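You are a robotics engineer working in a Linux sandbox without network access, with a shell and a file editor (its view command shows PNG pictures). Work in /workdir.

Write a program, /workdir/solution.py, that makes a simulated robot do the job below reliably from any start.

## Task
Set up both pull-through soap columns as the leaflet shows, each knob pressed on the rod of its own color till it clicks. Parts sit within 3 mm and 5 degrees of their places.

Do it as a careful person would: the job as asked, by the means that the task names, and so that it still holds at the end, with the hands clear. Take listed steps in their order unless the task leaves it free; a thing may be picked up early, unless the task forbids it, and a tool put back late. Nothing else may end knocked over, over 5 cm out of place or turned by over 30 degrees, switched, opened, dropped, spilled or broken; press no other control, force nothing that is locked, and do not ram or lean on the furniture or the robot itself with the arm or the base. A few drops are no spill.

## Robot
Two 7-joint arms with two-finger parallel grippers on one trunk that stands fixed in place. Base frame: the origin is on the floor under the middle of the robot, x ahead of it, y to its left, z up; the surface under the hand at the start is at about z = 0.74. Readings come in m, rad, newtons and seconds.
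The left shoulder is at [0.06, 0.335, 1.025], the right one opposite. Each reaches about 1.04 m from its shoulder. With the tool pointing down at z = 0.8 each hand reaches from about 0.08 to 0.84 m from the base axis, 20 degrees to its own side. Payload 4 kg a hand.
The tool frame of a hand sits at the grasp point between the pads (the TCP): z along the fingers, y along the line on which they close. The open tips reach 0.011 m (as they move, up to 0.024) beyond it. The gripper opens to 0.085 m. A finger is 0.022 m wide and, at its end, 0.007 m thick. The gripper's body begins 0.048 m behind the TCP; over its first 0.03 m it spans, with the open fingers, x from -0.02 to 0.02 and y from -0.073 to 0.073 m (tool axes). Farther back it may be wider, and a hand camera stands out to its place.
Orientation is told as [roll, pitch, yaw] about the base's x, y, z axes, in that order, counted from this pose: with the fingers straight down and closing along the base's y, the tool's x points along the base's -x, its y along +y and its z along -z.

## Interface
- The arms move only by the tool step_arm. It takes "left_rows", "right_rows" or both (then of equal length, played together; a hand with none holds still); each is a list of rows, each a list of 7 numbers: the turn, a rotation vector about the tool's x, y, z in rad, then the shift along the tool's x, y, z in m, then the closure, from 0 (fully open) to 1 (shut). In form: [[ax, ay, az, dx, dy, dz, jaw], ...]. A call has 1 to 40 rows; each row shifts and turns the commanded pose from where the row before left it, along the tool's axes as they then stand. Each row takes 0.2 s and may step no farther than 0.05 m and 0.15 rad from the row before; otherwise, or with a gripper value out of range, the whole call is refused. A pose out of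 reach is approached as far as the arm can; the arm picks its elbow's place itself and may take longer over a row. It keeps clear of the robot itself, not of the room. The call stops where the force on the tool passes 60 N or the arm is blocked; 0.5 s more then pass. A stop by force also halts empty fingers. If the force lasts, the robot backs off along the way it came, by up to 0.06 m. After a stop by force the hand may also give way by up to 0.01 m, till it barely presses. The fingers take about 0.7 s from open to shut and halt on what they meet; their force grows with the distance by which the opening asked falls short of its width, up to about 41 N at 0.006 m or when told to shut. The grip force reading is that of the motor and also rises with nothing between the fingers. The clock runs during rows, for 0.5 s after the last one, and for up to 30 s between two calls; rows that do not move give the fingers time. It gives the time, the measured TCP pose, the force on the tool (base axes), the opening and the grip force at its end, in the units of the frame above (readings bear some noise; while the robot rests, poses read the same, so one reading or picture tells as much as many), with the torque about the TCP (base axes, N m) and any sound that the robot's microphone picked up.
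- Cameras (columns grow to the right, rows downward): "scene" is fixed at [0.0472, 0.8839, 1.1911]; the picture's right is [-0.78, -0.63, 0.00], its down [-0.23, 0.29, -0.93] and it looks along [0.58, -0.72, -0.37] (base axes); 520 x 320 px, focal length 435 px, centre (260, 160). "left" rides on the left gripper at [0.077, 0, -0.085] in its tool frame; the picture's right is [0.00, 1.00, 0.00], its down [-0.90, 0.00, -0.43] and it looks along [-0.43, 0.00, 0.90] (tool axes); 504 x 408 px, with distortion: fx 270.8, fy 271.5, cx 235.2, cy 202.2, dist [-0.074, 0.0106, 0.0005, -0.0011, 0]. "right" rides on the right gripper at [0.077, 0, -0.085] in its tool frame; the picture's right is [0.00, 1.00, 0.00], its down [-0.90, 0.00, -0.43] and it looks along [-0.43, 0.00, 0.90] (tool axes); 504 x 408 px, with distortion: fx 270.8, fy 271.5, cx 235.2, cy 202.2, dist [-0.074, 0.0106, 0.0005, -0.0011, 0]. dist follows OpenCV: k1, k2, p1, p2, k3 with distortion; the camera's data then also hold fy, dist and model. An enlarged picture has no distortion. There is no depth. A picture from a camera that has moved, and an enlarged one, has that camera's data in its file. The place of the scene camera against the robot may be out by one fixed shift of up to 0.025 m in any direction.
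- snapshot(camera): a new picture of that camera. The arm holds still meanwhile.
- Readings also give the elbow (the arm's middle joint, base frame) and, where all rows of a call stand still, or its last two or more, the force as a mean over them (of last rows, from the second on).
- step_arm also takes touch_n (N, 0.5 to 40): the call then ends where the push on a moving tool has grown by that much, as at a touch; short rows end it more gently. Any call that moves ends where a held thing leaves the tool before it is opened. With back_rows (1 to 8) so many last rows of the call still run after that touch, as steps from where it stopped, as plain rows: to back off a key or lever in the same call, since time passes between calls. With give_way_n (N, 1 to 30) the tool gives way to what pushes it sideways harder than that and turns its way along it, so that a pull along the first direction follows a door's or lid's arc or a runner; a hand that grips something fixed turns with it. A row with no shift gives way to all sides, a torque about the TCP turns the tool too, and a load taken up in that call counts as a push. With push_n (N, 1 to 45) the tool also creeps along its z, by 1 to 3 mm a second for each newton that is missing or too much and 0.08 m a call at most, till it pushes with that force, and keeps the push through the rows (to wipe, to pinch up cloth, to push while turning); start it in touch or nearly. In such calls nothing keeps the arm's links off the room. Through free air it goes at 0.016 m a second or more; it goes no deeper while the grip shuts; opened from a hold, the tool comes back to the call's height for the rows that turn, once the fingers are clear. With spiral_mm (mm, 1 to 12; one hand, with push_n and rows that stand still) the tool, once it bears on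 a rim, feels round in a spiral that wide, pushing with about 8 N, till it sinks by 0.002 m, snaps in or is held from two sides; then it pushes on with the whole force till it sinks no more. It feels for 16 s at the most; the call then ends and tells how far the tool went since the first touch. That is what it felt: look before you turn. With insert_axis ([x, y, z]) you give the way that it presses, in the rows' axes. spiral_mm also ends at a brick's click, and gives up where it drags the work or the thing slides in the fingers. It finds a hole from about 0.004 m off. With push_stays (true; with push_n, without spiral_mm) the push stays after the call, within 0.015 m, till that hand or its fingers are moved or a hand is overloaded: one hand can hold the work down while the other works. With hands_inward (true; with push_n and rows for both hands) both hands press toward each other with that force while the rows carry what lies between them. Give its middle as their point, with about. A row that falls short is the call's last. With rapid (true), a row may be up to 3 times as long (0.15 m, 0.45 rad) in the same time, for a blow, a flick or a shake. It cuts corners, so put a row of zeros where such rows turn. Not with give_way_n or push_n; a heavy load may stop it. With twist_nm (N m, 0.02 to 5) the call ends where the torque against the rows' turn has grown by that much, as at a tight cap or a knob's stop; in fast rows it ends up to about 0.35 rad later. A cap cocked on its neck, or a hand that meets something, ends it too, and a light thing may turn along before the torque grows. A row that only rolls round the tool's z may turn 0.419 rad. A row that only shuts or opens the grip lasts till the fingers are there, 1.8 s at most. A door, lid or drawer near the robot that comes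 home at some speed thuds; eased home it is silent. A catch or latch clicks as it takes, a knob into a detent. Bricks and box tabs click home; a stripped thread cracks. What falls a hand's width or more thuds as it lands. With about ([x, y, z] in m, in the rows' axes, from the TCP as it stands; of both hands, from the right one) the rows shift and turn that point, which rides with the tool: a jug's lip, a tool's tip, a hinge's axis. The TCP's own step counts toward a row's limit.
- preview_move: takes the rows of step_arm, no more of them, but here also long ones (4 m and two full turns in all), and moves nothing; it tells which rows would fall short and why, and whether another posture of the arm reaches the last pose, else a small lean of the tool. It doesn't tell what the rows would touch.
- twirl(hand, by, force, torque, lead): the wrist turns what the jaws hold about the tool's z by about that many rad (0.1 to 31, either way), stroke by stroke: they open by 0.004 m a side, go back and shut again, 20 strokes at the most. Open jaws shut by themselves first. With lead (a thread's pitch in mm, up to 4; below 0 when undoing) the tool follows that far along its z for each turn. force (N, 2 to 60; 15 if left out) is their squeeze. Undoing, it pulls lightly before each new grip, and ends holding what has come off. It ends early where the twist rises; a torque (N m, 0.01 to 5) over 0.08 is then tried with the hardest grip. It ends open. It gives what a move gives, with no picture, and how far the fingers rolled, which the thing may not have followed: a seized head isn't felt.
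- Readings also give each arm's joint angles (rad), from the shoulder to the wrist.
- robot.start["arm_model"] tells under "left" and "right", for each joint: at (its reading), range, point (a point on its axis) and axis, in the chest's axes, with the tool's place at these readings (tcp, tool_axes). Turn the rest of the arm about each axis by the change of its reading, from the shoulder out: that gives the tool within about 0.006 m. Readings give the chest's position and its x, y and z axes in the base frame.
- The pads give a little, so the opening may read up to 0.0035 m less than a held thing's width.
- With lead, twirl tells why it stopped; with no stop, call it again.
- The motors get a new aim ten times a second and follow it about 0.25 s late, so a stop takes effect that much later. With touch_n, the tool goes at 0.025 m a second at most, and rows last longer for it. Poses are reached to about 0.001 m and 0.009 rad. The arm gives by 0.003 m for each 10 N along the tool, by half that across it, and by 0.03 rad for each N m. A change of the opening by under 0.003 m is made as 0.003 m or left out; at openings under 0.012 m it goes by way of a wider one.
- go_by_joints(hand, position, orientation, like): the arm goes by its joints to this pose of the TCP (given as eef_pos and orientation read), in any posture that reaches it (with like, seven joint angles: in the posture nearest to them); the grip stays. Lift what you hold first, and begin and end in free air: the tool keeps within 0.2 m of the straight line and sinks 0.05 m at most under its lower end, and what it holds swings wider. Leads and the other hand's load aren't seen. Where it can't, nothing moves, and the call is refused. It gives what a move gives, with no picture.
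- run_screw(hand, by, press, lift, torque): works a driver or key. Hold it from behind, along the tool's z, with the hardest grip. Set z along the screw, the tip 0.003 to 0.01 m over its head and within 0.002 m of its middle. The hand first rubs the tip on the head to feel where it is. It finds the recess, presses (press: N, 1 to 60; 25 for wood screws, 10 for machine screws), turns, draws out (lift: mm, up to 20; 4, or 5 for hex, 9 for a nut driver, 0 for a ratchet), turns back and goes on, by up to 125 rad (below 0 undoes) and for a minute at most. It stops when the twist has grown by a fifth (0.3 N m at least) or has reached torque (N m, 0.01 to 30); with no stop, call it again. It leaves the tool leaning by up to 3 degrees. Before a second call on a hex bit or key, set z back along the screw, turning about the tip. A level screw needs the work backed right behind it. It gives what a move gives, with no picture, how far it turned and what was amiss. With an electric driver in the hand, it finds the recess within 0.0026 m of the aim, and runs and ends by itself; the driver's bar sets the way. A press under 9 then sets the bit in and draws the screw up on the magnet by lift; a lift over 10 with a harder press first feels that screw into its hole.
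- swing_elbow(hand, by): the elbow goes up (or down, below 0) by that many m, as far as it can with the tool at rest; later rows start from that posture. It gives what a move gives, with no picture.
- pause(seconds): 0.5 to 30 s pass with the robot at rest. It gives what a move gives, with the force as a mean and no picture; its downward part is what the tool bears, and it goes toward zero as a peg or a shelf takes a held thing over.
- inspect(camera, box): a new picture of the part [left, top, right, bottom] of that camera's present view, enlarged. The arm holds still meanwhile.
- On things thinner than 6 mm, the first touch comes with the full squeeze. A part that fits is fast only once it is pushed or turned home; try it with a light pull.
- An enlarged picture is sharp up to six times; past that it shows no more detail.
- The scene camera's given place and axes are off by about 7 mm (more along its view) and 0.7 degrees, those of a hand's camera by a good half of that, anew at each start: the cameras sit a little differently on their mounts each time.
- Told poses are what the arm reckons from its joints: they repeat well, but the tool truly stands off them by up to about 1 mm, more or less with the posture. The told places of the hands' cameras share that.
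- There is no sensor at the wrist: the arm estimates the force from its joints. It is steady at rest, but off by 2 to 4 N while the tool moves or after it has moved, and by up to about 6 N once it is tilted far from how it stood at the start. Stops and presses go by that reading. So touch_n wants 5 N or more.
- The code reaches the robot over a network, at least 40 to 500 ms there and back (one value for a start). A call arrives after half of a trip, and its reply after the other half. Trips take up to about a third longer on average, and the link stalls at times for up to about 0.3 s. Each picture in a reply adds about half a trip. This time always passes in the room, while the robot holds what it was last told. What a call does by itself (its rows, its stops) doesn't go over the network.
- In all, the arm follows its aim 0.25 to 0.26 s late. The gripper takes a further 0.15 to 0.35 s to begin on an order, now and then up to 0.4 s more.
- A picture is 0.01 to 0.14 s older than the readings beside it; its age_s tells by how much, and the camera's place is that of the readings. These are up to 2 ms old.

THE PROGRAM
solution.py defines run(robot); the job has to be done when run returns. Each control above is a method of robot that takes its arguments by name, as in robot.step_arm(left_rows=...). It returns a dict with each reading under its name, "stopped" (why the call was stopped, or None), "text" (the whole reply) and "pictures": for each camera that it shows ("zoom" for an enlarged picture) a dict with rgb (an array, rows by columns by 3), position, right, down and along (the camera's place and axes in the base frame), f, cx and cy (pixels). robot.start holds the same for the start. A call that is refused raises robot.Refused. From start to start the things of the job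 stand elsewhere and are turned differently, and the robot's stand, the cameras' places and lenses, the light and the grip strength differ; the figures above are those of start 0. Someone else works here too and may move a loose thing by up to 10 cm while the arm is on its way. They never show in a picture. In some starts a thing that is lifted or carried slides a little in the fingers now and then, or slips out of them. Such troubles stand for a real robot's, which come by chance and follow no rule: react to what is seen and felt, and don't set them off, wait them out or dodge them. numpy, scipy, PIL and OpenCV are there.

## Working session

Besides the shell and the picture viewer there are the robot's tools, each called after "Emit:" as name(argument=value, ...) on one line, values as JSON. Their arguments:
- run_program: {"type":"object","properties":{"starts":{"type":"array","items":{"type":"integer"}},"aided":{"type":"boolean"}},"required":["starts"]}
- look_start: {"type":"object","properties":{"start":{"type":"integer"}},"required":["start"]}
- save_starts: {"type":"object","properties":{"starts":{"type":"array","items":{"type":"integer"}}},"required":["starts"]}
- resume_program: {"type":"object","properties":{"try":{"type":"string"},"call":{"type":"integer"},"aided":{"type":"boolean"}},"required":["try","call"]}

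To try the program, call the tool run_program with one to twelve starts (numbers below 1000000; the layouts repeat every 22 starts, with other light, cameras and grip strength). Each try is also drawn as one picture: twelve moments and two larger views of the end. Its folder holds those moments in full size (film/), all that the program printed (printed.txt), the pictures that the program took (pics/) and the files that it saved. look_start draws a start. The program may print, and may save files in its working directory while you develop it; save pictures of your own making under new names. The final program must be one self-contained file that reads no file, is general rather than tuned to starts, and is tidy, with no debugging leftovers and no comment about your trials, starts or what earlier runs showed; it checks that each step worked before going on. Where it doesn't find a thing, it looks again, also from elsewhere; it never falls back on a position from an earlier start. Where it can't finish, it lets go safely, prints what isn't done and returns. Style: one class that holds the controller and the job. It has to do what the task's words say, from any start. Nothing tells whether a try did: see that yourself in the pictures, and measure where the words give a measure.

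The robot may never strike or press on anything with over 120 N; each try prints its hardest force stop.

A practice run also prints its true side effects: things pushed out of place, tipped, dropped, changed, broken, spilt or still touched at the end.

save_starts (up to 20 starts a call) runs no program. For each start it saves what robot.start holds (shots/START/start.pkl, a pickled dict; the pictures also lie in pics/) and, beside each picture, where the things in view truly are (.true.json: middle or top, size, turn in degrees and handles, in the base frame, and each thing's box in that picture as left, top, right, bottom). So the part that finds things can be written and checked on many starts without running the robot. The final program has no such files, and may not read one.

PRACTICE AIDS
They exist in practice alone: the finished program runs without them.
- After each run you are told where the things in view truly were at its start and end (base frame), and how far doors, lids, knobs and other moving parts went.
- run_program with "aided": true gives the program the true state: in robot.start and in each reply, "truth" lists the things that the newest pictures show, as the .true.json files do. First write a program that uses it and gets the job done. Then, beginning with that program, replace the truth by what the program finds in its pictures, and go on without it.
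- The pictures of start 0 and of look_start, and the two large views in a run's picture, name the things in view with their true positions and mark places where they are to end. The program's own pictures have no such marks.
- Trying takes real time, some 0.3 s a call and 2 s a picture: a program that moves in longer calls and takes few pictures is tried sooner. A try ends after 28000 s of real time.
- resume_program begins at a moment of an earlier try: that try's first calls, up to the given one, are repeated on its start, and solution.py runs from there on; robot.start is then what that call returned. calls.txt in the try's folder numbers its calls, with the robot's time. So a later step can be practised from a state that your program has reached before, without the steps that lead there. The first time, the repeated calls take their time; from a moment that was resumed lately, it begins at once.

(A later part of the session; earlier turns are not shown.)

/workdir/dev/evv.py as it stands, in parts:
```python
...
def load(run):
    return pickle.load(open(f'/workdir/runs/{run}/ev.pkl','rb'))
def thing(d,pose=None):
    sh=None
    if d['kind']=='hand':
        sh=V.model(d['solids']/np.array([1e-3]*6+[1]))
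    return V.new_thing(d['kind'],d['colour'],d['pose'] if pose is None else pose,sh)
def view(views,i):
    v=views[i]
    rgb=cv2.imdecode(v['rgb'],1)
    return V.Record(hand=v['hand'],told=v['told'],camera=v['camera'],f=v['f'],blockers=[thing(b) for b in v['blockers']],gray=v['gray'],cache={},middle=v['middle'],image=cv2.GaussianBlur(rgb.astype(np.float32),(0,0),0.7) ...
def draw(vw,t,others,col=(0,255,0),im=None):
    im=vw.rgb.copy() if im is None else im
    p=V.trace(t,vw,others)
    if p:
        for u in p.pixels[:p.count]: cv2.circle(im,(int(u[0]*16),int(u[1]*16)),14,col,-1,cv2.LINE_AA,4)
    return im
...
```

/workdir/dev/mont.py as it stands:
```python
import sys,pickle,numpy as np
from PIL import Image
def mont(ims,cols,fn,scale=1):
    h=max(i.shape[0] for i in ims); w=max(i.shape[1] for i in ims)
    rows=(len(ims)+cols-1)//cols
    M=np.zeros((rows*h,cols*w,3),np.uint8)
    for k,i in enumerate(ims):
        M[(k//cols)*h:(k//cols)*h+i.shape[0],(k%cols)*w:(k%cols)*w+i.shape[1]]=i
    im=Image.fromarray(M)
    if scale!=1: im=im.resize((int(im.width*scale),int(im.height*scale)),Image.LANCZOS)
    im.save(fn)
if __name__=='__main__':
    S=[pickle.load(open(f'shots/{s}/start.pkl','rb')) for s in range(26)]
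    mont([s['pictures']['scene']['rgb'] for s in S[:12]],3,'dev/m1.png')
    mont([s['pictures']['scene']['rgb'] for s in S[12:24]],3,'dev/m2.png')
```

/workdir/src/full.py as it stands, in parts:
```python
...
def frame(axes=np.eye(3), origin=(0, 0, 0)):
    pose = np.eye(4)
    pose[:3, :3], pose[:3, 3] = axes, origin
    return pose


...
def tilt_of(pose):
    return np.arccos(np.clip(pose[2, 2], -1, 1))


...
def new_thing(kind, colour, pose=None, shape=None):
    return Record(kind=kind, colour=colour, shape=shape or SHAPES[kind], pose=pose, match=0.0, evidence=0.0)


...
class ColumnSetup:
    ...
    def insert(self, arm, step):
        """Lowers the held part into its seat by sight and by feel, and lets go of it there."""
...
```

```bash
cd /workdir; ls runs | tail -12; ls runs/011_start3 runs/011_start10 2>&1 | head -20; free -m; dmesg 2>/dev/null | tail -5; for n in 1 2 5 7 8; do echo "--- $n"; grep -E "TROUBLE|TRUTH|END|REFUSED|preview|heard" runs/011_start$n/log.txt | cut -c1-200; done
```

```text
009_start21
010_start0
011_start1
011_start10
011_start2
011_start3
011_start4
011_start5
011_start6
011_start7
011_start8
011_start9
runs/011_start10:
log.txt
pics
printed.txt
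solution.py

runs/011_start3:
log.txt
pics
printed.txt
solution.py
               total        used        free      shared  buff/cache   available
Mem:            3984         365        3481          13         360        3619
Swap:              0           0           0
--- 1
 153.8   TRUTH end cup [0.619, -0.076, 0.767] 0
 171.5   TRUTH end cup [0.456, 0.281, 0.756] 0
 217.0   TRUTH end cup [0.506, -0.017, 0.767] 0
 259.6   TRUTH double ring yoke [0.563, -0.046, 0.81] 0
 310.8   TRUTH column tube [0.505, -0.017, 0.806] 0
 364.6   TRUTH column tube [0.619, -0.076, 0.806] 0
 410.8   TRUTH teal disc rod [0.618, -0.076, 0.824] 0
 461.9   TRUTH pink disc rod [0.507, -0.017, 0.824] 0
 513.4   TRUTH spoked rod guide [0.504, -0.016, 0.852] 0
 573.3   TRUTH spoked rod guide [0.619, -0.076, 0.852] 0
 604.7   TRUTH teal knob [0.642, -0.233, 0.758] 5
 623.0   #314 r n9 {'touch_n': 15} [619.5, -73.7, 905.2] F [-0.3, 0.6, 13.9] w 25.0 j [1.1, 0.1, 1.2, 1.8] heard: snap
 627.4   TRUTH teal knob [0.619, -0.076, 0.888] 0
 676.1   #340 r n9 {'touch_n': 15} [505.6, -14.4, 906.9] F [-0.1, 1.2, 16.6] w 25.0 j [1.3, 0.1, 1.1, 1.6] heard: snap
 680.9   TRUTH pink knob [0.505, -0.016, 0.888] 0
 692.0 END real 1621
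--- 2
 117.3   TRUTH end cup [0.466, -0.01, 0.767] 0
 151.8 TROUBLE RuntimeError('the cup cannot be put down as it is held')
 151.8 TROUBLE RuntimeError('the cup cannot be put down as it is held')
 151.8 TROUBLE RuntimeError('the cup cannot be put down as it is held')
 151.8 TROUBLE RuntimeError('the cup cannot be put down as it is held')
 158.8 END real 829
--- 5
 138.0   TRUTH end cup [0.568, -0.087, 0.767] 0
 182.5   TRUTH end cup [0.575, 0.04, 0.767] 0
 212.4 TROUBLE RuntimeError('the yoke slipped out of the left hand')
 312.4   TRUTH double ring yoke [0.572, -0.022, 0.81] 0
 356.4   TRUTH column tube [0.576, 0.041, 0.806] 0
 403.1   TRUTH column tube [0.568, -0.086, 0.806] 0
 442.1   TRUTH teal disc rod [0.568, -0.085, 0.824] 0
 485.7   TRUTH pink disc rod [0.576, 0.041, 0.824] 0
 540.9   TRUTH spoked rod guide [0.576, 0.041, 0.852] 0
 557.4   TRUTH spoked rod guide [0.457, -0.487, 0.747] 0
 565.4   TRUTH thumb nut [0.568, -0.868, 0.746] 0
 572.7   TRUTH thumb nut [0.642, -0.868, 0.746] 0
 606.8   TRUTH spoked rod guide [0.569, -0.085, 0.852] 0
 649.4   #365 r n8 {'touch_n': 15} [571.0, -84.2, 905.8] F [-1.8, 0.2, 14.2] w 24.8 j [1.3, -0.1, 1.2, 1.9] heard: snap
 653.2   TRUTH teal knob [0.569, -0.085, 0.888] 0
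 702.6   #392 r n11 {'touch_n': 25} [578.6, 39.3, 904.9] F [-0.3, -0.2, 21.4] w 24.8 j [1.0, -0.2, 1.3, 1.2] heard: snap
 707.2   TRUTH pink knob [0.577, 0.041, 0.888] 0
 718.9 END real 1729
--- 7
 139.8 TROUBLE RuntimeError('the cup slipped out of the right hand')
 139.8   TRUTH end cup [0.582, -0.132, 0.753] 7
 228.8   TRUTH end cup [0.596, -0.02, 0.767] 0
 274.5   TRUTH end cup [0.483, 0.039, 0.767] 0
 311.5   TRUTH double ring yoke [0.539, 0.011, 0.81] 0
 351.2   TRUTH column tube [0.483, 0.039, 0.806] 0
 395.8   TRUTH column tube [0.596, -0.019, 0.806] 0
 435.0   TRUTH teal disc rod [0.595, -0.018, 0.824] 0
 476.8   TRUTH pink disc rod [0.481, 0.038, 0.824] 0
 518.9   TRUTH spoked rod guide [0.483, 0.038, 0.852] 0
 575.2   TRUTH spoked rod guide [0.595, -0.019, 0.852] 0
 617.8   #359 r n9 {'touch_n': 15} [595.6, -17.3, 906.7] F [-0.6, -0.8, 16.3] w 24.8 j [1.1, 0.1, 1.2, 1.5] heard: snap
 621.6   TRUTH teal knob [0.598, -0.018, 0.888] 0
 633.0 TROUBLE RuntimeError('no hand can take the knob from where it is')
 633.0 TROUBLE RuntimeError('no hand can take the knob from where it is')
 633.0 TROUBLE RuntimeError('no hand can take the knob from where it is')
 633.0 TROUBLE RuntimeError('no hand can take the knob from where it is')
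 640.3 END real 1580
--- 8
 143.7   TRUTH end cup [0.434, 0.026, 0.767] 0
 180.2   TRUTH end cup [0.505, 0.134, 0.767] 0
 217.0   TRUTH double ring yoke [0.469, 0.079, 0.81] 0
 241.3   #145 l n17  [495.6, 182.5, 918.7] F [0.3, -1.4, -3.0] w 40.5 j [1.7, -0.1, 1.0, -1.2] heard: thud stopped in row 14 (left hand): the held thing left the tool; the commanded pose is now the me
 247.1 TROUBLE RuntimeError('the tube slipped out of the left hand')
 247.1   TRUTH column tube [0.408, 0.194, 0.766] 90
 341.0   TRUTH column tube [0.505, 0.132, 0.806] 0
 390.6 TROUBLE RuntimeError('the tube was not found')
 443.9 TROUBLE RuntimeError('the tube was not found')
 495.4 TROUBLE RuntimeError('the tube was not found')
 548.0 TROUBLE RuntimeError('the tube was not found')
 572.3 END real 1443
```

```bash
cd /workdir && sed -n '/advance cup orange 1/,$p' runs/011_start2/log.txt | head -22 | cut -c1-170; echo; sed -n '/advance knob pink/,$p' runs/011_start7/log.txt | head -12 | cut -c1-170; grep -E "knob pink|leaflet" runs/011_start7/log.txt | head; echo; sed -n '/advance tube/,/TROUBLE/p' runs/011_start8/log.txt | head -30 | cut -c1-170
```

```text
 121.3 === advance cup orange 1 real 773
 121.3   #84 r n19  [350.1, -450.3, 1050.1] F [-0.5, -0.4, -0.5] w 85.1 j [1.8, 0.0, 1.3, 2.7]
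 128.0 plan cup left cost 0.20 lean 0 open 76 roll 1.8->1.8 seat [0.4s ev77]
 128.0   #86 l n9  [335.2, 282.6, 929.3] F [1.0, -0.1, -0.9] w 76.6 j [2.2, -0.0, 0.9, 1.4]
 131.4 measure cup m0.93 [333.7, 282.4, 745.3] t0.1 h-0.2 ERR [0, 0, -1] tilt 0 [0.2s ev82]
 131.4 plan cup left cost 0.17 lean 0 open 76 roll 1.8->1.8 seat [0.5s ev82]
 131.4   #90 l n5  [333.8, 282.4, 806.3] F [0.0, -0.7, 0.2] w 76.6 j [2.4, -0.2, 0.4, 1.6]
 136.3 measure cup m0.81 [333.9, 282.4, 745.6] t0.1 h-0.2 ERR [0, 0, 0] tilt 0 [0.1s ev85]
 136.3 plan cup left cost 0.17 lean 0 open 76 roll 1.8->1.8 seat [0.5s ev85]
 136.3   #94 l n2  [334.2, 282.6, 794.9] F [0.1, 0.1, 0.4] w 76.6 j [2.4, -0.2, 0.3, 1.6]
 140.3   #95 l n6 {'touch_n': 8} [333.1, 282.6, 773.3] F [-0.5, 0.4, -0.5] w 76.6 j [2.4, -0.3, 0.2, 1.6]
 142.4   #96 l n1  [334.1, 282.8, 774.1] F [0.0, -0.5, -0.3] w 58.7 j [2.4, -0.3, 0.2, 1.6]
 144.6   #97 l n3  [333.6, 283.1, 798.3] F [0.1, 0.2, -2.0] w 58.7 j [2.4, -0.3, 0.3, 1.6]
 146.4   #98 l n22  [514.4, 109.1, 808.5] F [0.1, 0.2, -0.1] w 58.4 j [1.6, -0.2, 0.8, 1.5]
 151.8   fit[85] locate_stand stand m0.84 rel [-0.6, 2.4, -0.3] t0.1 h-0.3
 151.8 measure_load cup m0.82 in tool [0.9, 0.3, -24.0] t0.6 h0.0 ERR [-1, 0, -1] tilt 1 [0.1s ev87]
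 151.8 TROUBLE RuntimeError('the cup cannot be put down as it is held')
 151.8 === advance cup orange 1 real 820
 151.8 TROUBLE RuntimeError('the cup cannot be put down as it is held')
 151.8 === advance cup orange 1 real 820
 151.8 TROUBLE RuntimeError('the cup cannot be put down as it is held')
 151.8 === advance cup orange 1 real 820

 625.8 === advance knob pink 1 real 1560
 625.8 plan knob right cost 1.81 lean 12 open 42 roll 2.4->3.1 seat [1.1s ev279]
 625.8   #366 r n14  [672.0, -317.8, 930.9] F [-2.2, 0.4, -1.5] w 41.8 j [1.1, -0.2, 1.2, 0.8]
 633.0 measure knob m0.64 [682.8, -312.9, 761.5] t178.4 h-0.3 ERR [1, 2, 0] tilt 0 [0.7s ev294]
 633.0 TROUBLE RuntimeError('no hand can take the knob from where it is')
 633.0 === advance knob pink 1 real 1572
 633.0 TROUBLE RuntimeError('no hand can take the knob from where it is')
 633.0 === advance knob pink 1 real 1572
 633.0 TROUBLE RuntimeError('no hand can take the knob from where it is')
 633.0 === advance knob pink 1 real 1572
 633.0 TROUBLE RuntimeError('no hand can take the knob from where it is')
 633.0   #369 r n17  [349.2, -449.6, 1052.1] F [1.5, 0.6, -0.7] w 85.3 j [1.8, 0.0, 1.3, 2.7]
  26.4 find leaflet m0.91 [907.4, -16.2, 750.9] t0.2 h8.4 [2.0s ev3]
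   leaflet white m0.95 [910.5, -18.0, 743.8] t0.2 h8.5
   knob pink m0.65 [687.2, -311.5, 742.1] t18.7 h2.5
   leaflet white m0.93 [914.4, -14.8, 736.7] t0.1 h8.5
   knob pink m0.65 [685.3, -310.0, 738.4] t16.3 h3.1
 625.8 === advance knob pink 1 real 1560
 633.0 === advance knob pink 1 real 1572
 633.0 === advance knob pink 1 real 1572
 633.0 === advance knob pink 1 real 1572

 220.9 === advance tube None 1 real 912
 220.9 plan tube left cost 0.00 lean 0 open 69 roll 3.9->4.5 seat [0.2s ev97]
 220.9   #133 l n15  [450.8, 442.8, 929.4] F [-0.2, -1.3, -1.9] w 69.3 j [1.8, -0.1, 1.0, -0.6]
 227.1 measure tube m0.87 [450.8, 443.6, 746.2] t0.2 h0.0 ERR [1, 1, 0] tilt 0 [0.2s ev100]
 227.1 plan tube left cost 0.00 lean 0 open 69 roll 3.9->4.5 seat [0.2s ev100]
 227.1   #137 l n3  [451.6, 443.7, 878.7] F [0.4, -0.4, -0.9] w 69.3 j [1.9, -0.2, 0.8, -0.5]
 231.1 measure tube m0.87 [450.7, 443.3, 745.8] t0.3 h0.0 ERR [1, 0, 0] tilt 0 [0.1s ev103]
 231.1 plan tube left cost 0.00 lean 0 open 69 roll 3.9->4.5 seat [0.2s ev103]
 231.1   #141 l n2  [450.9, 443.5, 865.9] F [0.5, -0.9, -1.3] w 69.3 j [1.9, -0.2, 0.8, -0.5]
 234.7   #142 l n9 {'touch_n': 8} [450.1, 443.2, 832.3] F [1.0, -1.5, 0.2] w 69.3 j [2.0, -0.2, 0.7, -0.5]
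 237.5   #143 l n1  [450.4, 443.2, 832.6] F [0.3, -0.7, -1.2] w 51.3 j [2.0, -0.2, 0.7, -0.5]
 239.7   #144 l n3  [450.4, 443.1, 857.3] F [-1.9, 0.8, -2.4] w 51.3 j [1.9, -0.2, 0.7, -0.5]
 241.3   #145 l n17  [495.6, 182.5, 918.7] F [0.3, -1.4, -3.0] w 40.5 j [1.7, -0.1, 1.0, -1.2] heard: thud stopped in row 14 (left hand): the held thing left the tool; th
 245.0   #146 r n0 {'seconds': 1.0} [350.6, -449.5, 1050.3] F [-0.1, -0.8, -1.8] w 85.2 j [1.8, -0.0, 1.3, 2.7]
 247.1 TROUBLE RuntimeError('the tube slipped out of the left hand')
 248.3 === advance tube None 1 real 948
 248.3   #148 l n40  [456.5, 194.3, 1029.8] F [0.0, -0.7, -1.7] w 85.2 j [1.6, 0.2, 1.3, 2.4]
 257.3   #149 l n3  [454.3, 194.6, 1030.1] F [1.1, -0.4, -1.2] w 85.2 j [1.6, 0.2, 1.3, 2.6]
 258.9   #153 l n7  [654.8, 214.1, 1030.5] F [-1.0, -2.5, -1.4] w 85.2 j [0.8, 0.3, 1.6, 2.6]
 263.3   #157 l n7  [644.5, 415.4, 1030.7] F [1.3, -0.7, -1.5] w 85.2 j [0.9, 0.3, 1.6, 2.6]
 267.5   #161 l n8  [414.8, 404.9, 1030.1] F [2.4, -1.1, -1.1] w 85.2 j [1.7, 0.1, 1.2, 2.7]
 271.9   #165 l n4  [349.4, 449.6, 1050.0] F [-0.6, -1.1, -1.3] w 85.2 j [1.8, 0.0, 1.3, 2.7]
 275.3   #166 r n9  [456.0, -194.9, 1029.5] F [-0.1, -0.2, -0.5] w 85.2 j [1.6, -0.0, 1.3, 2.8]
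 278.2   #170 r n9  [655.6, -214.7, 1029.6] F [-0.1, 0.5, -0.7] w 85.2 j [0.8, -0.1, 1.6, 2.8]
 282.7   #174 r n9  [645.0, -414.9, 1030.7] F [-0.2, -0.7, -0.7] w 85.2 j [0.9, -0.1, 1.6, 2.8]
 287.4   #178 r n8  [414.8, -405.1, 1031.2] F [-0.5, 0.3, -1.2] w 85.2 j [1.7, -0.0, 1.2, 2.8]
 292.1 find tube NONE [5.1s ev126]
 292.1 survey 
   leaflet white m0.92 [810.2, -35.3, 737.5] t0.3 h-1.5
   stand brown m0.84 [469.5, 80.3, 739.4] t0.2 h56.4
```

```bash
cd /workdir
OMP_NUM_THREADS=1 python - <<'E'
import sys; sys.path[:0]=['src','dev']
import evv,numpy as np,full as V,cv2
from full import *
from mont import mont
ev,vs=evv.load('011_start7')
for i in range(279,294):
    e=ev[i]; print(i,e['who'],f"{e['match']:.2f} {e['evidence']:.0f}",(e['pose'][:3,3]*1e3).round(),round(np.degrees(tilt_of(e['pose']))),end=' | ')
v=evv.view(vs,ev[293]['views'][0]); ims=[v.rgb]
b=max(ev[280:294],key=lambda e:e['evidence']); ims.append(evv.draw(v,evv.thing(b['start'],b['pose']),[]))
ims.append(evv.draw(v,new_thing('knob','pink',frame(origin=[.682,-.315,.740])),[]))
ev,vs=evv.load('011_start8')
t=new_thing('tube',None,frame(origin=[.408,.194,.72]))
print()
for e in ev[104:126]:
    if e['start']['kind']=='tube': print(e['who'],f"{e['match']:.2f} {e['evidence']:.0f}",(e['start']['pose'][:3,3]*1e3).round(),(e['pose'][:3,3]*1e3).round(),round(np.degrees(tilt_of(e['pose']))),e['views'])
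E
python - <<'E'
import glob,cv2,sys
sys.path.insert(0,'/workdir/dev')
from mont import mont
f=sorted(glob.glob('/workdir/runs/011_start8/pics/*_zoom.png')); print(len(f),f[50:56])
E
```

```text
279 measure 0.89 36 [ 682. -313.  741.] 0 | 280 measure 0.87 35 [ 682. -313.  741.] 0 | 281 measure 0.87 36 [ 682. -313.  741.] 0 | 282 measure 0.82 30 [ 677. -317.  733.] 16 | 283 measure 0.77 29 [ 680. -317.  739.] 14 | 284 measure 0.87 36 [ 682. -313.  741.] 0 | 285 measure 0.53 15 [ 672. -317.  741.] 74 | 286 measure 0.63 19 [ 673. -322.  733.] 67 | 287 measure 0.50 14 [ 682. -325.  751.] 89 | 288 measure 0.40 10 [ 691. -320.  756.] 92 | 289 measure 0.33 3 [ 691. -318.  749.] 100 | 290 measure 0.35 5 [ 687. -307.  745.] 100 | 291 measure 0.39 9 [ 682. -304.  750.] 99 | 292 measure 0.35 6 [ 675. -306.  751.] 103 | 293 measure 0.64 41 [ 683. -313.  761.] 178 | 
place_things 0.74 248 [ 512. -334.  745.] [ 513. -334.  745.] 0 [86, 76, 78]
sightings 0.10 -60 [398.  92. 744.] [392.  88. 744.] 4 [64, 75]
sightings 0.13 -41 [ 912. -416.  744.] [ 922. -421.  742.] 6 [78, 81]
sightings 0.25 -13 [330. 452. 744.] [323. 475. 739.] 12 [74, 63]
sightings 0.20 -20 [ 944. -308.  744.] [ 901. -316.  748.] 21 [78, 81]
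sightings 0.17 -55 [ 506. -138.  744.] [ 539. -124.  754.] 23 [77, 84, 78]
sightings 0.02 -105 [993. 200. 773.] [989. 191. 756.] 81 [70, 66, 63]
sightings 0.05 -94 [993. 232. 773.] [987. 225. 761.] 87 [70, 66, 63]
sightings 0.08 -61 [995. 464. 773.] [993. 465. 747.] 77 [69, 66, 72]
sightings 0.03 -93 [993. 256. 773.] [990. 261. 753.] 78 [70, 66, 63]
sightings 0.05 -78 [995. 440. 773.] [990. 438. 754.] 79 [69, 66, 72]
192 ['/workdir/runs/011_start8/pics/132_zoom.png', '/workdir/runs/011_start8/pics/133_zoom.png', '/workdir/runs/011_start8/pics/137_zoom.png', '/workdir/runs/011_start8/pics/138_zoom.png', '/workdir/runs/011_start8/pics/146_zoom.png', '/workdir/runs/011_start8/pics/147_zoom.png']
```

```bash
cd /workdir && OMP_NUM_THREADS=1 python - <<'E'
import sys; sys.path[:0]=['src','dev']
import evv,numpy as np,full as V,cv2
from full import *
from mont import mont
ev,vs=evv.load('011_start7')
v=evv.view(vs,ev[293]['views'][0]); ims=[v.rgb, evv.draw(v,evv.thing(ev[293]['start'],ev[293]['pose']),[])]
ev,vs=evv.load('011_start8')
for i in (63,64,72,75):
    if i in vs: ims.append(evv.view(vs,i).rgb)
mont(ims,3,'dev/m.png')
E
```

```text
(no output)
```

View /workdir/dev/m.png

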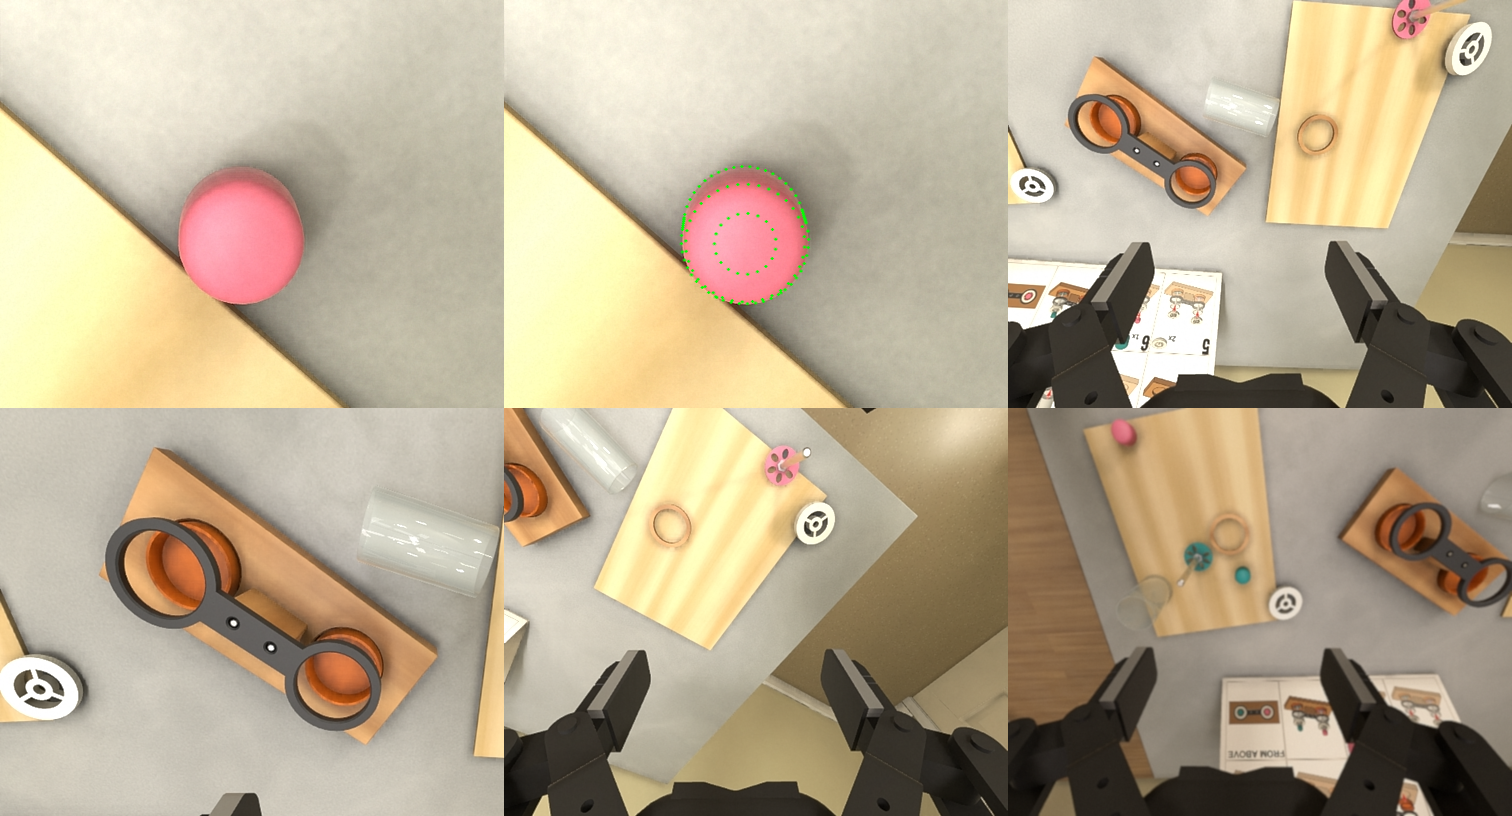

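```bash
cd /workdir && cat > dev/stats.py <<'E'
import sys,glob,pickle,collections,numpy as np
sys.path[:0]=['/workdir/src','/workdir/dev']
from full import *
S=collections.defaultdict(list)
for f in sorted(sum((glob.glob(f'/workdir/runs/{p}*/ev.pkl') for p in sys.argv[1:]),[])):
    ev,vs=pickle.load(open(f,'rb'))
    for e in ev:
        if e['who'] in ('refresh','confirm','entries','locate_stand','place_things'): S[e['who'],e['start']['kind']].append(e['match'])
for k in sorted(S): print(*k,len(S[k]),np.percentile(S[k],[0,5,25,50,100]).round(2))
E
python dev/stats.py 011; grep -h measure_load runs/011*/log.txt | awk '{$1="";$2="";print}' | sed 's/in tool//; s/\[[0-9.]*s ev.*//; s/ h-\?[0-9.]*//' | sort | cut -c1-70 | paste - - | column -t -s$'\t' | head -30; grep -h -B3 "TROUBLE.*slipped" runs/011_start[57]/log.txt | cut -c1-220; grep -B7 -A7 "TRUTH spoked rod guide .0.457" runs/011_start5/log.txt | cut -c1-140
```

```text
confirm cup 9 [0.71 0.71 0.71 0.81 0.89]
confirm guide 6 [0.83 0.83 0.84 0.85 0.86]
confirm knob 5 [0.75 0.75 0.77 0.85 0.9 ]
confirm rod 6 [0.49 0.51 0.58 0.6  0.71]
confirm tube 7 [0.56 0.56 0.59 0.71 0.8 ]
confirm yoke 4 [0.83 0.83 0.84 0.85 0.86]
entries cup 7 [0.   0.   0.   0.   0.57]
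entries rod top 11 [0.62 0.64 0.68 0.73 0.9 ]
entries tube 12 [0.71 0.72 0.78 0.82 0.9 ]
entries yoke 7 [0.71 0.71 0.74 0.84 0.88]
locate_stand stand 76 [0.57 0.7  0.77 0.83 0.91]
place_things board 14 [0.74 0.8  0.92 0.95 0.98]
place_things cup 1 [0.89 0.89 0.89 0.89 0.89]
place_things guide 14 [0.76 0.78 0.8  0.8  0.85]
place_things knob 14 [0.65 0.68 0.81 0.85 0.94]
place_things leaflet 12 [0.86 0.89 0.92 0.93 0.95]
place_things ring 14 [0.38 0.62 0.84 0.88 0.91]
place_things rod 14 [0.7  0.71 0.75 0.79 0.86]
place_things stand 12 [0.77 0.77 0.81 0.83 0.89]
place_things tube 10 [0.48 0.48 0.5  0.55 0.74]
place_things yoke 1 [0.88 0.88 0.88 0.88 0.88]
refresh guide 35 [0.67 0.71 0.75 0.79 0.84]
refresh knob 58 [0.54 0.62 0.74 0.8  0.97]
refresh rod 26 [0.63 0.64 0.73 0.79 0.89]
refresh tube 9 [0.36 0.37 0.54 0.65 0.73]
refresh yoke 3 [0.81 0.81 0.81 0.82 0.92]
 207.1   #123 l n3  [651.3, 276.1, 797.3] F [-0.1, -0.6, -1.3] w 24.1 j [1.2, -0.6, 1.2, 0.3]
 208.6   #124 l n21  [651.1, 276.4, 855.0] F [-0.8, -1.5, -1.7] w 0.0 j [1.1, -0.5, 1.3, 0.3] stopped in row 4 (left hand): the held thing left the tool; the commanded pose is now the measured one
 210.3   #125 r n0 {'seconds': 1.0} [348.9, -448.7, 1050.8] F [0.1, 0.0, -0.3] w 85.2 j [1.8, 0.0, 1.3, 2.7]
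 212.4 TROUBLE RuntimeError('the yoke slipped out of the left hand')
--
 130.5   #75 r n3  [574.5, -247.6, 800.2] F [-0.4, 0.6, -2.0] w 58.7 j [1.6, 0.1, 0.8, 1.8]
 134.3   #76 r n17  [590.1, -71.6, 857.0] F [0.0, 0.4, -0.9] w 2.5 j [1.2, 0.1, 1.1, 1.9] stopped in row 11 (right hand): the held thing left the tool; the commanded pose is now the measured one
 137.8   #77 r n0 {'seconds': 1.0} [590.1, -71.6, 857.0] F [-0.1, 0.5, -1.0] w 0.0 j [1.2, 0.1, 1.1, 1.9]
 139.8 TROUBLE RuntimeError('the cup slipped out of the right hand')
 545.5 confirm guide OK [0.3s ev254]
 545.5 === advance guide white -1 real 1410
 545.5   #311 l n15  [350.1, 450.0, 1049.6] F [-1.5, -0.6, -1.6] w 85.2 j [1.8, -0.0, 1.3, 2.7]
 554.8 plan guide right cost 2.33 lean 12 open 73 roll 0.8->1.7 seat [2.0s ev254]
 554.8   #313 r n5  [377.8, -449.2, 929.7] F [-0.6, 0.3, 0.3] w 73.2 j [2.1, -0.2, 0.8, 2.6]
 557.4 measure guide m0.82 [379.8, -439.5, 744.8] t12.2 h-0.0 ERR [1, -2, 0] tilt 12 [0.2s ev257]
 557.4 plan guide right cost 2.09 lean 12 open 73 roll 0.8->4.4 seat [2.0s ev257]
 557.4   TRUTH spoked rod guide [0.457, -0.487, 0.747] 0
 557.4   #317 r n5  [377.3, -449.3, 804.6] F [0.6, 0.4, -0.2] w 73.2 j [2.3, -0.4, 0.4, 2.8]
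 565.4 measure guide m0.00 [377.9, -450.4, 743.2] t9.1 h0.2 ERR [-79, 35, 4] tilt 0 [0.6s ev265]
 565.4 find guide m0.72 [459.0, -487.6, 740.0] t0.6 h0.2 [0.4s ev268]
 565.4 plan guide right cost 1.90 lean 12 open 73 roll 0.7->1.2 seat [1.4s ev268]
 565.4   TRUTH thumb nut [0.568, -0.868, 0.746] 0
 565.4   #321 r n9  [459.6, -490.0, 929.5] F [-0.3, 0.5, 0.3] w 73.2 j [1.6, -0.3, 1.2, 2.7]
 572.7 measure guide m0.78 [458.5, -488.1, 740.0] t0.1 h0.5 ERR [1, -1, 0] tilt 0 [0.2s ev271]bash: column: command not found
```

```bash
cd /workdir && grep -h measure_load runs/011*/log.txt | awk '{$1="";$2="";print}' | sed 's/in tool//; s/\[[0-9.]*s ev.*//; s/ h-\?[0-9.]*//; s/,//g; s/ ERR//; s/ tilt//' | sort | paste - - | head -30; grep -h "measure knob" runs/011*/log.txt | cut -c17-100;  grep -h -A8 "entries rod top" runs/011_start5/log.txt | tail -9 | cut -c1-150
```

```text
  cup m0.19  [0.3 -1.6 -27.0] t0.7 [-1 0 0] 1 	  cup m0.63  [-0.5 0.9 -28.5] t0.1 [1 -1 0] 0 
  cup m0.63  [-5.6 -0.3 -27.3] t8.5 [-1 0 1] 4 	  cup m0.73  [-0.7 0.2 -28.6] t0.2 [0 0 0] 0 
  cup m0.74  [1.6 1.0 -28.4] t0.8 [0 0 0] 1 	  cup m0.75  [-0.2 -0.2 -28.3] t0.1 [0 -1 0] 0 
  cup m0.79  [-0.4 -0.4 -27.3] t0.1 [0 0 0] 0 	  cup m0.80  [0.2 1.0 -29.6] t0.1 [1 0 0] 0 
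  cup m0.81  [0.2 -0.1 -28.1] t0.1 [0 0 -1] 0 	  cup m0.82  [-0.3 -0.4 -27.5] t0.2 [0 0 0] 0 
  cup m0.82  [0.9 0.3 -24.0] t0.6 [-1 0 -1] 1 	  guide m0.26  [-0.2 -1.7 -27.4] t0.5 [-1 0 0] 0 
  guide m0.71  [2.8 0.2 -27.5] t12.3 [2 -1 0] 0 	  guide m0.72  [2.8 0.3 -28.8] t12.3 [-1 0 1] 2 
  guide m0.77  [3.2 1.1 -29.4] t12.3 [0 1 0] 2 	  guide m0.79  [3.5 -0.2 -30.7] t14.9 [0 0 0] 3 
  guide m0.79  [3.5 0.3 -31.5] t12.4 [0 0 0] 1 	  knob m0.70  [-0.1 -1.2 -29.6] t1.2 [-2 0 1] 1 
  knob m0.78  [-1.0 0.6 -29.2] t1.9 [1 0 0] 3 	  knob m0.82  [-1.3 -1.6 -28.0] t3.5 [-1 0 1] 5 
  knob m0.92  [0.0 -0.0 -28.8] t0.7 [1 0 0] 0 	  knob m0.94  [0.2 0.7 -29.0] t1.8 [1 0 0] 2 
  rod m0.73  [1.6 0.2 -124.9] t0.6 [1 0 -1] 0 	  rod m0.75  [-0.5 -1.4 -125.6] t0.2 [-1 0 0] 0 
  rod m0.78  [-1.0 0.7 -124.7] t0.4 [0 0 1] 0 	  rod m0.78  [0.4 0.8 -125.0] t1.0 [0 1 1] 0 
  rod m0.84  [0.5 0.5 -125.5] t0.6 [0 1 0] 0 	  rod m0.85  [-0.7 0.1 -124.4] t0.5 [1 1 1] 0 
  tube m0.25  [-0.0 -0.4 -85.0] t0.6 [1 0 0] 0 	  tube m0.34  [0.3 -0.9 -86.8] t1.0 [0 -1 0] 1 
  tube m0.40  [0.4 -0.0 -87.9] t0.5 [0 0 -1] 1 	  tube m0.63  [-0.6 0.9 -86.0] t0.7 [0 0 -1] 1 
  tube m0.64  [-0.1 0.3 -86.5] t0.1 [-1 1 0] 0 	  tube m0.70  [-0.0 0.1 -86.8] t0.2 [2 0 0] 1 
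  tube m0.70  [-0.1 -0.6 -86.2] t0.2 [1 0 0] 0 	  yoke m0.83  [1.3 -0.0 -26.4] t0.1 [-1 0 1] 0 
  yoke m0.84  [0.5 -0.2 -27.4] t0.3 [0 0 0] 0 	  yoke m0.84  [0.9 -0.2 -25.7] t0.6 [0 0 0] 1 
  yoke m0.87  [-0.5 0.1 -26.1] t0.2 [0 0 0] 0 	
nob m0.63 [642.7, -232.4, 745.7] t0.2 h-0.1 ERR [0, 0, -1] tilt 0 [0.9s ev303]
nob m0.66 [642.5, -231.9, 746.5] t0.4 h-0.4 ERR [0, 0, 0] tilt 0 [0.8s ev319]
nob m0.67 [628.5, -318.0, 746.7] t0.2 h0.3 ERR [0, 0, 0] tilt 0 [0.9s ev340]
nob m0.67 [628.7, -318.0, 747.3] t0.0 h1.0 ERR [0, 0, 1] tilt 0 [0.9s ev356]
nob m0.60 [549.7, -309.6, 744.9] t0.2 h2.0 ERR [2, -2, -2] tilt 0 [0.9s ev297]
nob m0.61 [549.3, -308.9, 746.3] t0.2 h1.9 ERR [1, -1, 0] tilt 0 [1.0s ev314]
nob m0.76 [508.7, -206.3, 744.5] t22.0 h-4.2 ERR [2, 0, -1] tilt 22 [1.0s ev336]
nob m0.79 [508.1, -205.7, 744.4] t18.8 h-4.5 ERR [1, 0, -1] tilt 22 [1.0s ev352]
nob m0.83 [501.5, -161.8, 746.8] t0.2 h-0.4 ERR [0, 1, 0] tilt 0 [1.2s ev258]
nob m0.81 [502.0, -161.5, 747.0] t0.3 h-0.2 ERR [0, 1, 0] tilt 0 [1.1s ev274]
nob m0.64 [682.8, -312.9, 761.5] t178.4 h-0.3 ERR [1, 2, 0] tilt 0 [0.7s ev294]
 690.2   fit[354] entries rod top m0.70 rel [64.6, -0.8, 20.9] t0.3 h0.0
 690.2   #388 r n2  [577.8, 37.8, 932.3] F [-0.4, 0.3, -0.6] w 24.8 j [0.9, -0.3, 1.4, 1.2]
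 694.5   #389 r n3  [576.9, 37.8, 920.2] F [-0.5, 0.0, 0.0] w 24.8 j [0.9, -0.3, 1.4, 1.2]
 696.1   #390 r n13 {'touch_n': 8} [578.1, 38.9, 906.8] F [-1.0, 1.3, 4.5] w 24.8 j [0.9, -0.3, 1.3, 1.2]
 699.8   #391 r n7 {'touch_n': 15} [578.6, 39.2, 906.4] F [-0.5, 0.9, 12.2] w 24.8 j [0.9, -0.3, 1.3, 1.2]
 702.6   #392 r n11 {'touch_n': 25} [578.6, 39.3, 904.9] F [-0.3, -0.2, 21.4] w 24.8 j [1.0, -0.2, 1.3, 1.2] heard: snap
 705.9   #393 r n1  [578.7, 39.3, 904.9] F [-0.2, -0.1, 20.2] w 24.8 j [1.0, -0.2, 1.3, 1.2]
 707.2 release knob rel [65.5, -2.9, 135.5] t0.9 h-169.0
 707.2   TRUTH pink knob [0.577, 0.041, 0.888] 0
```

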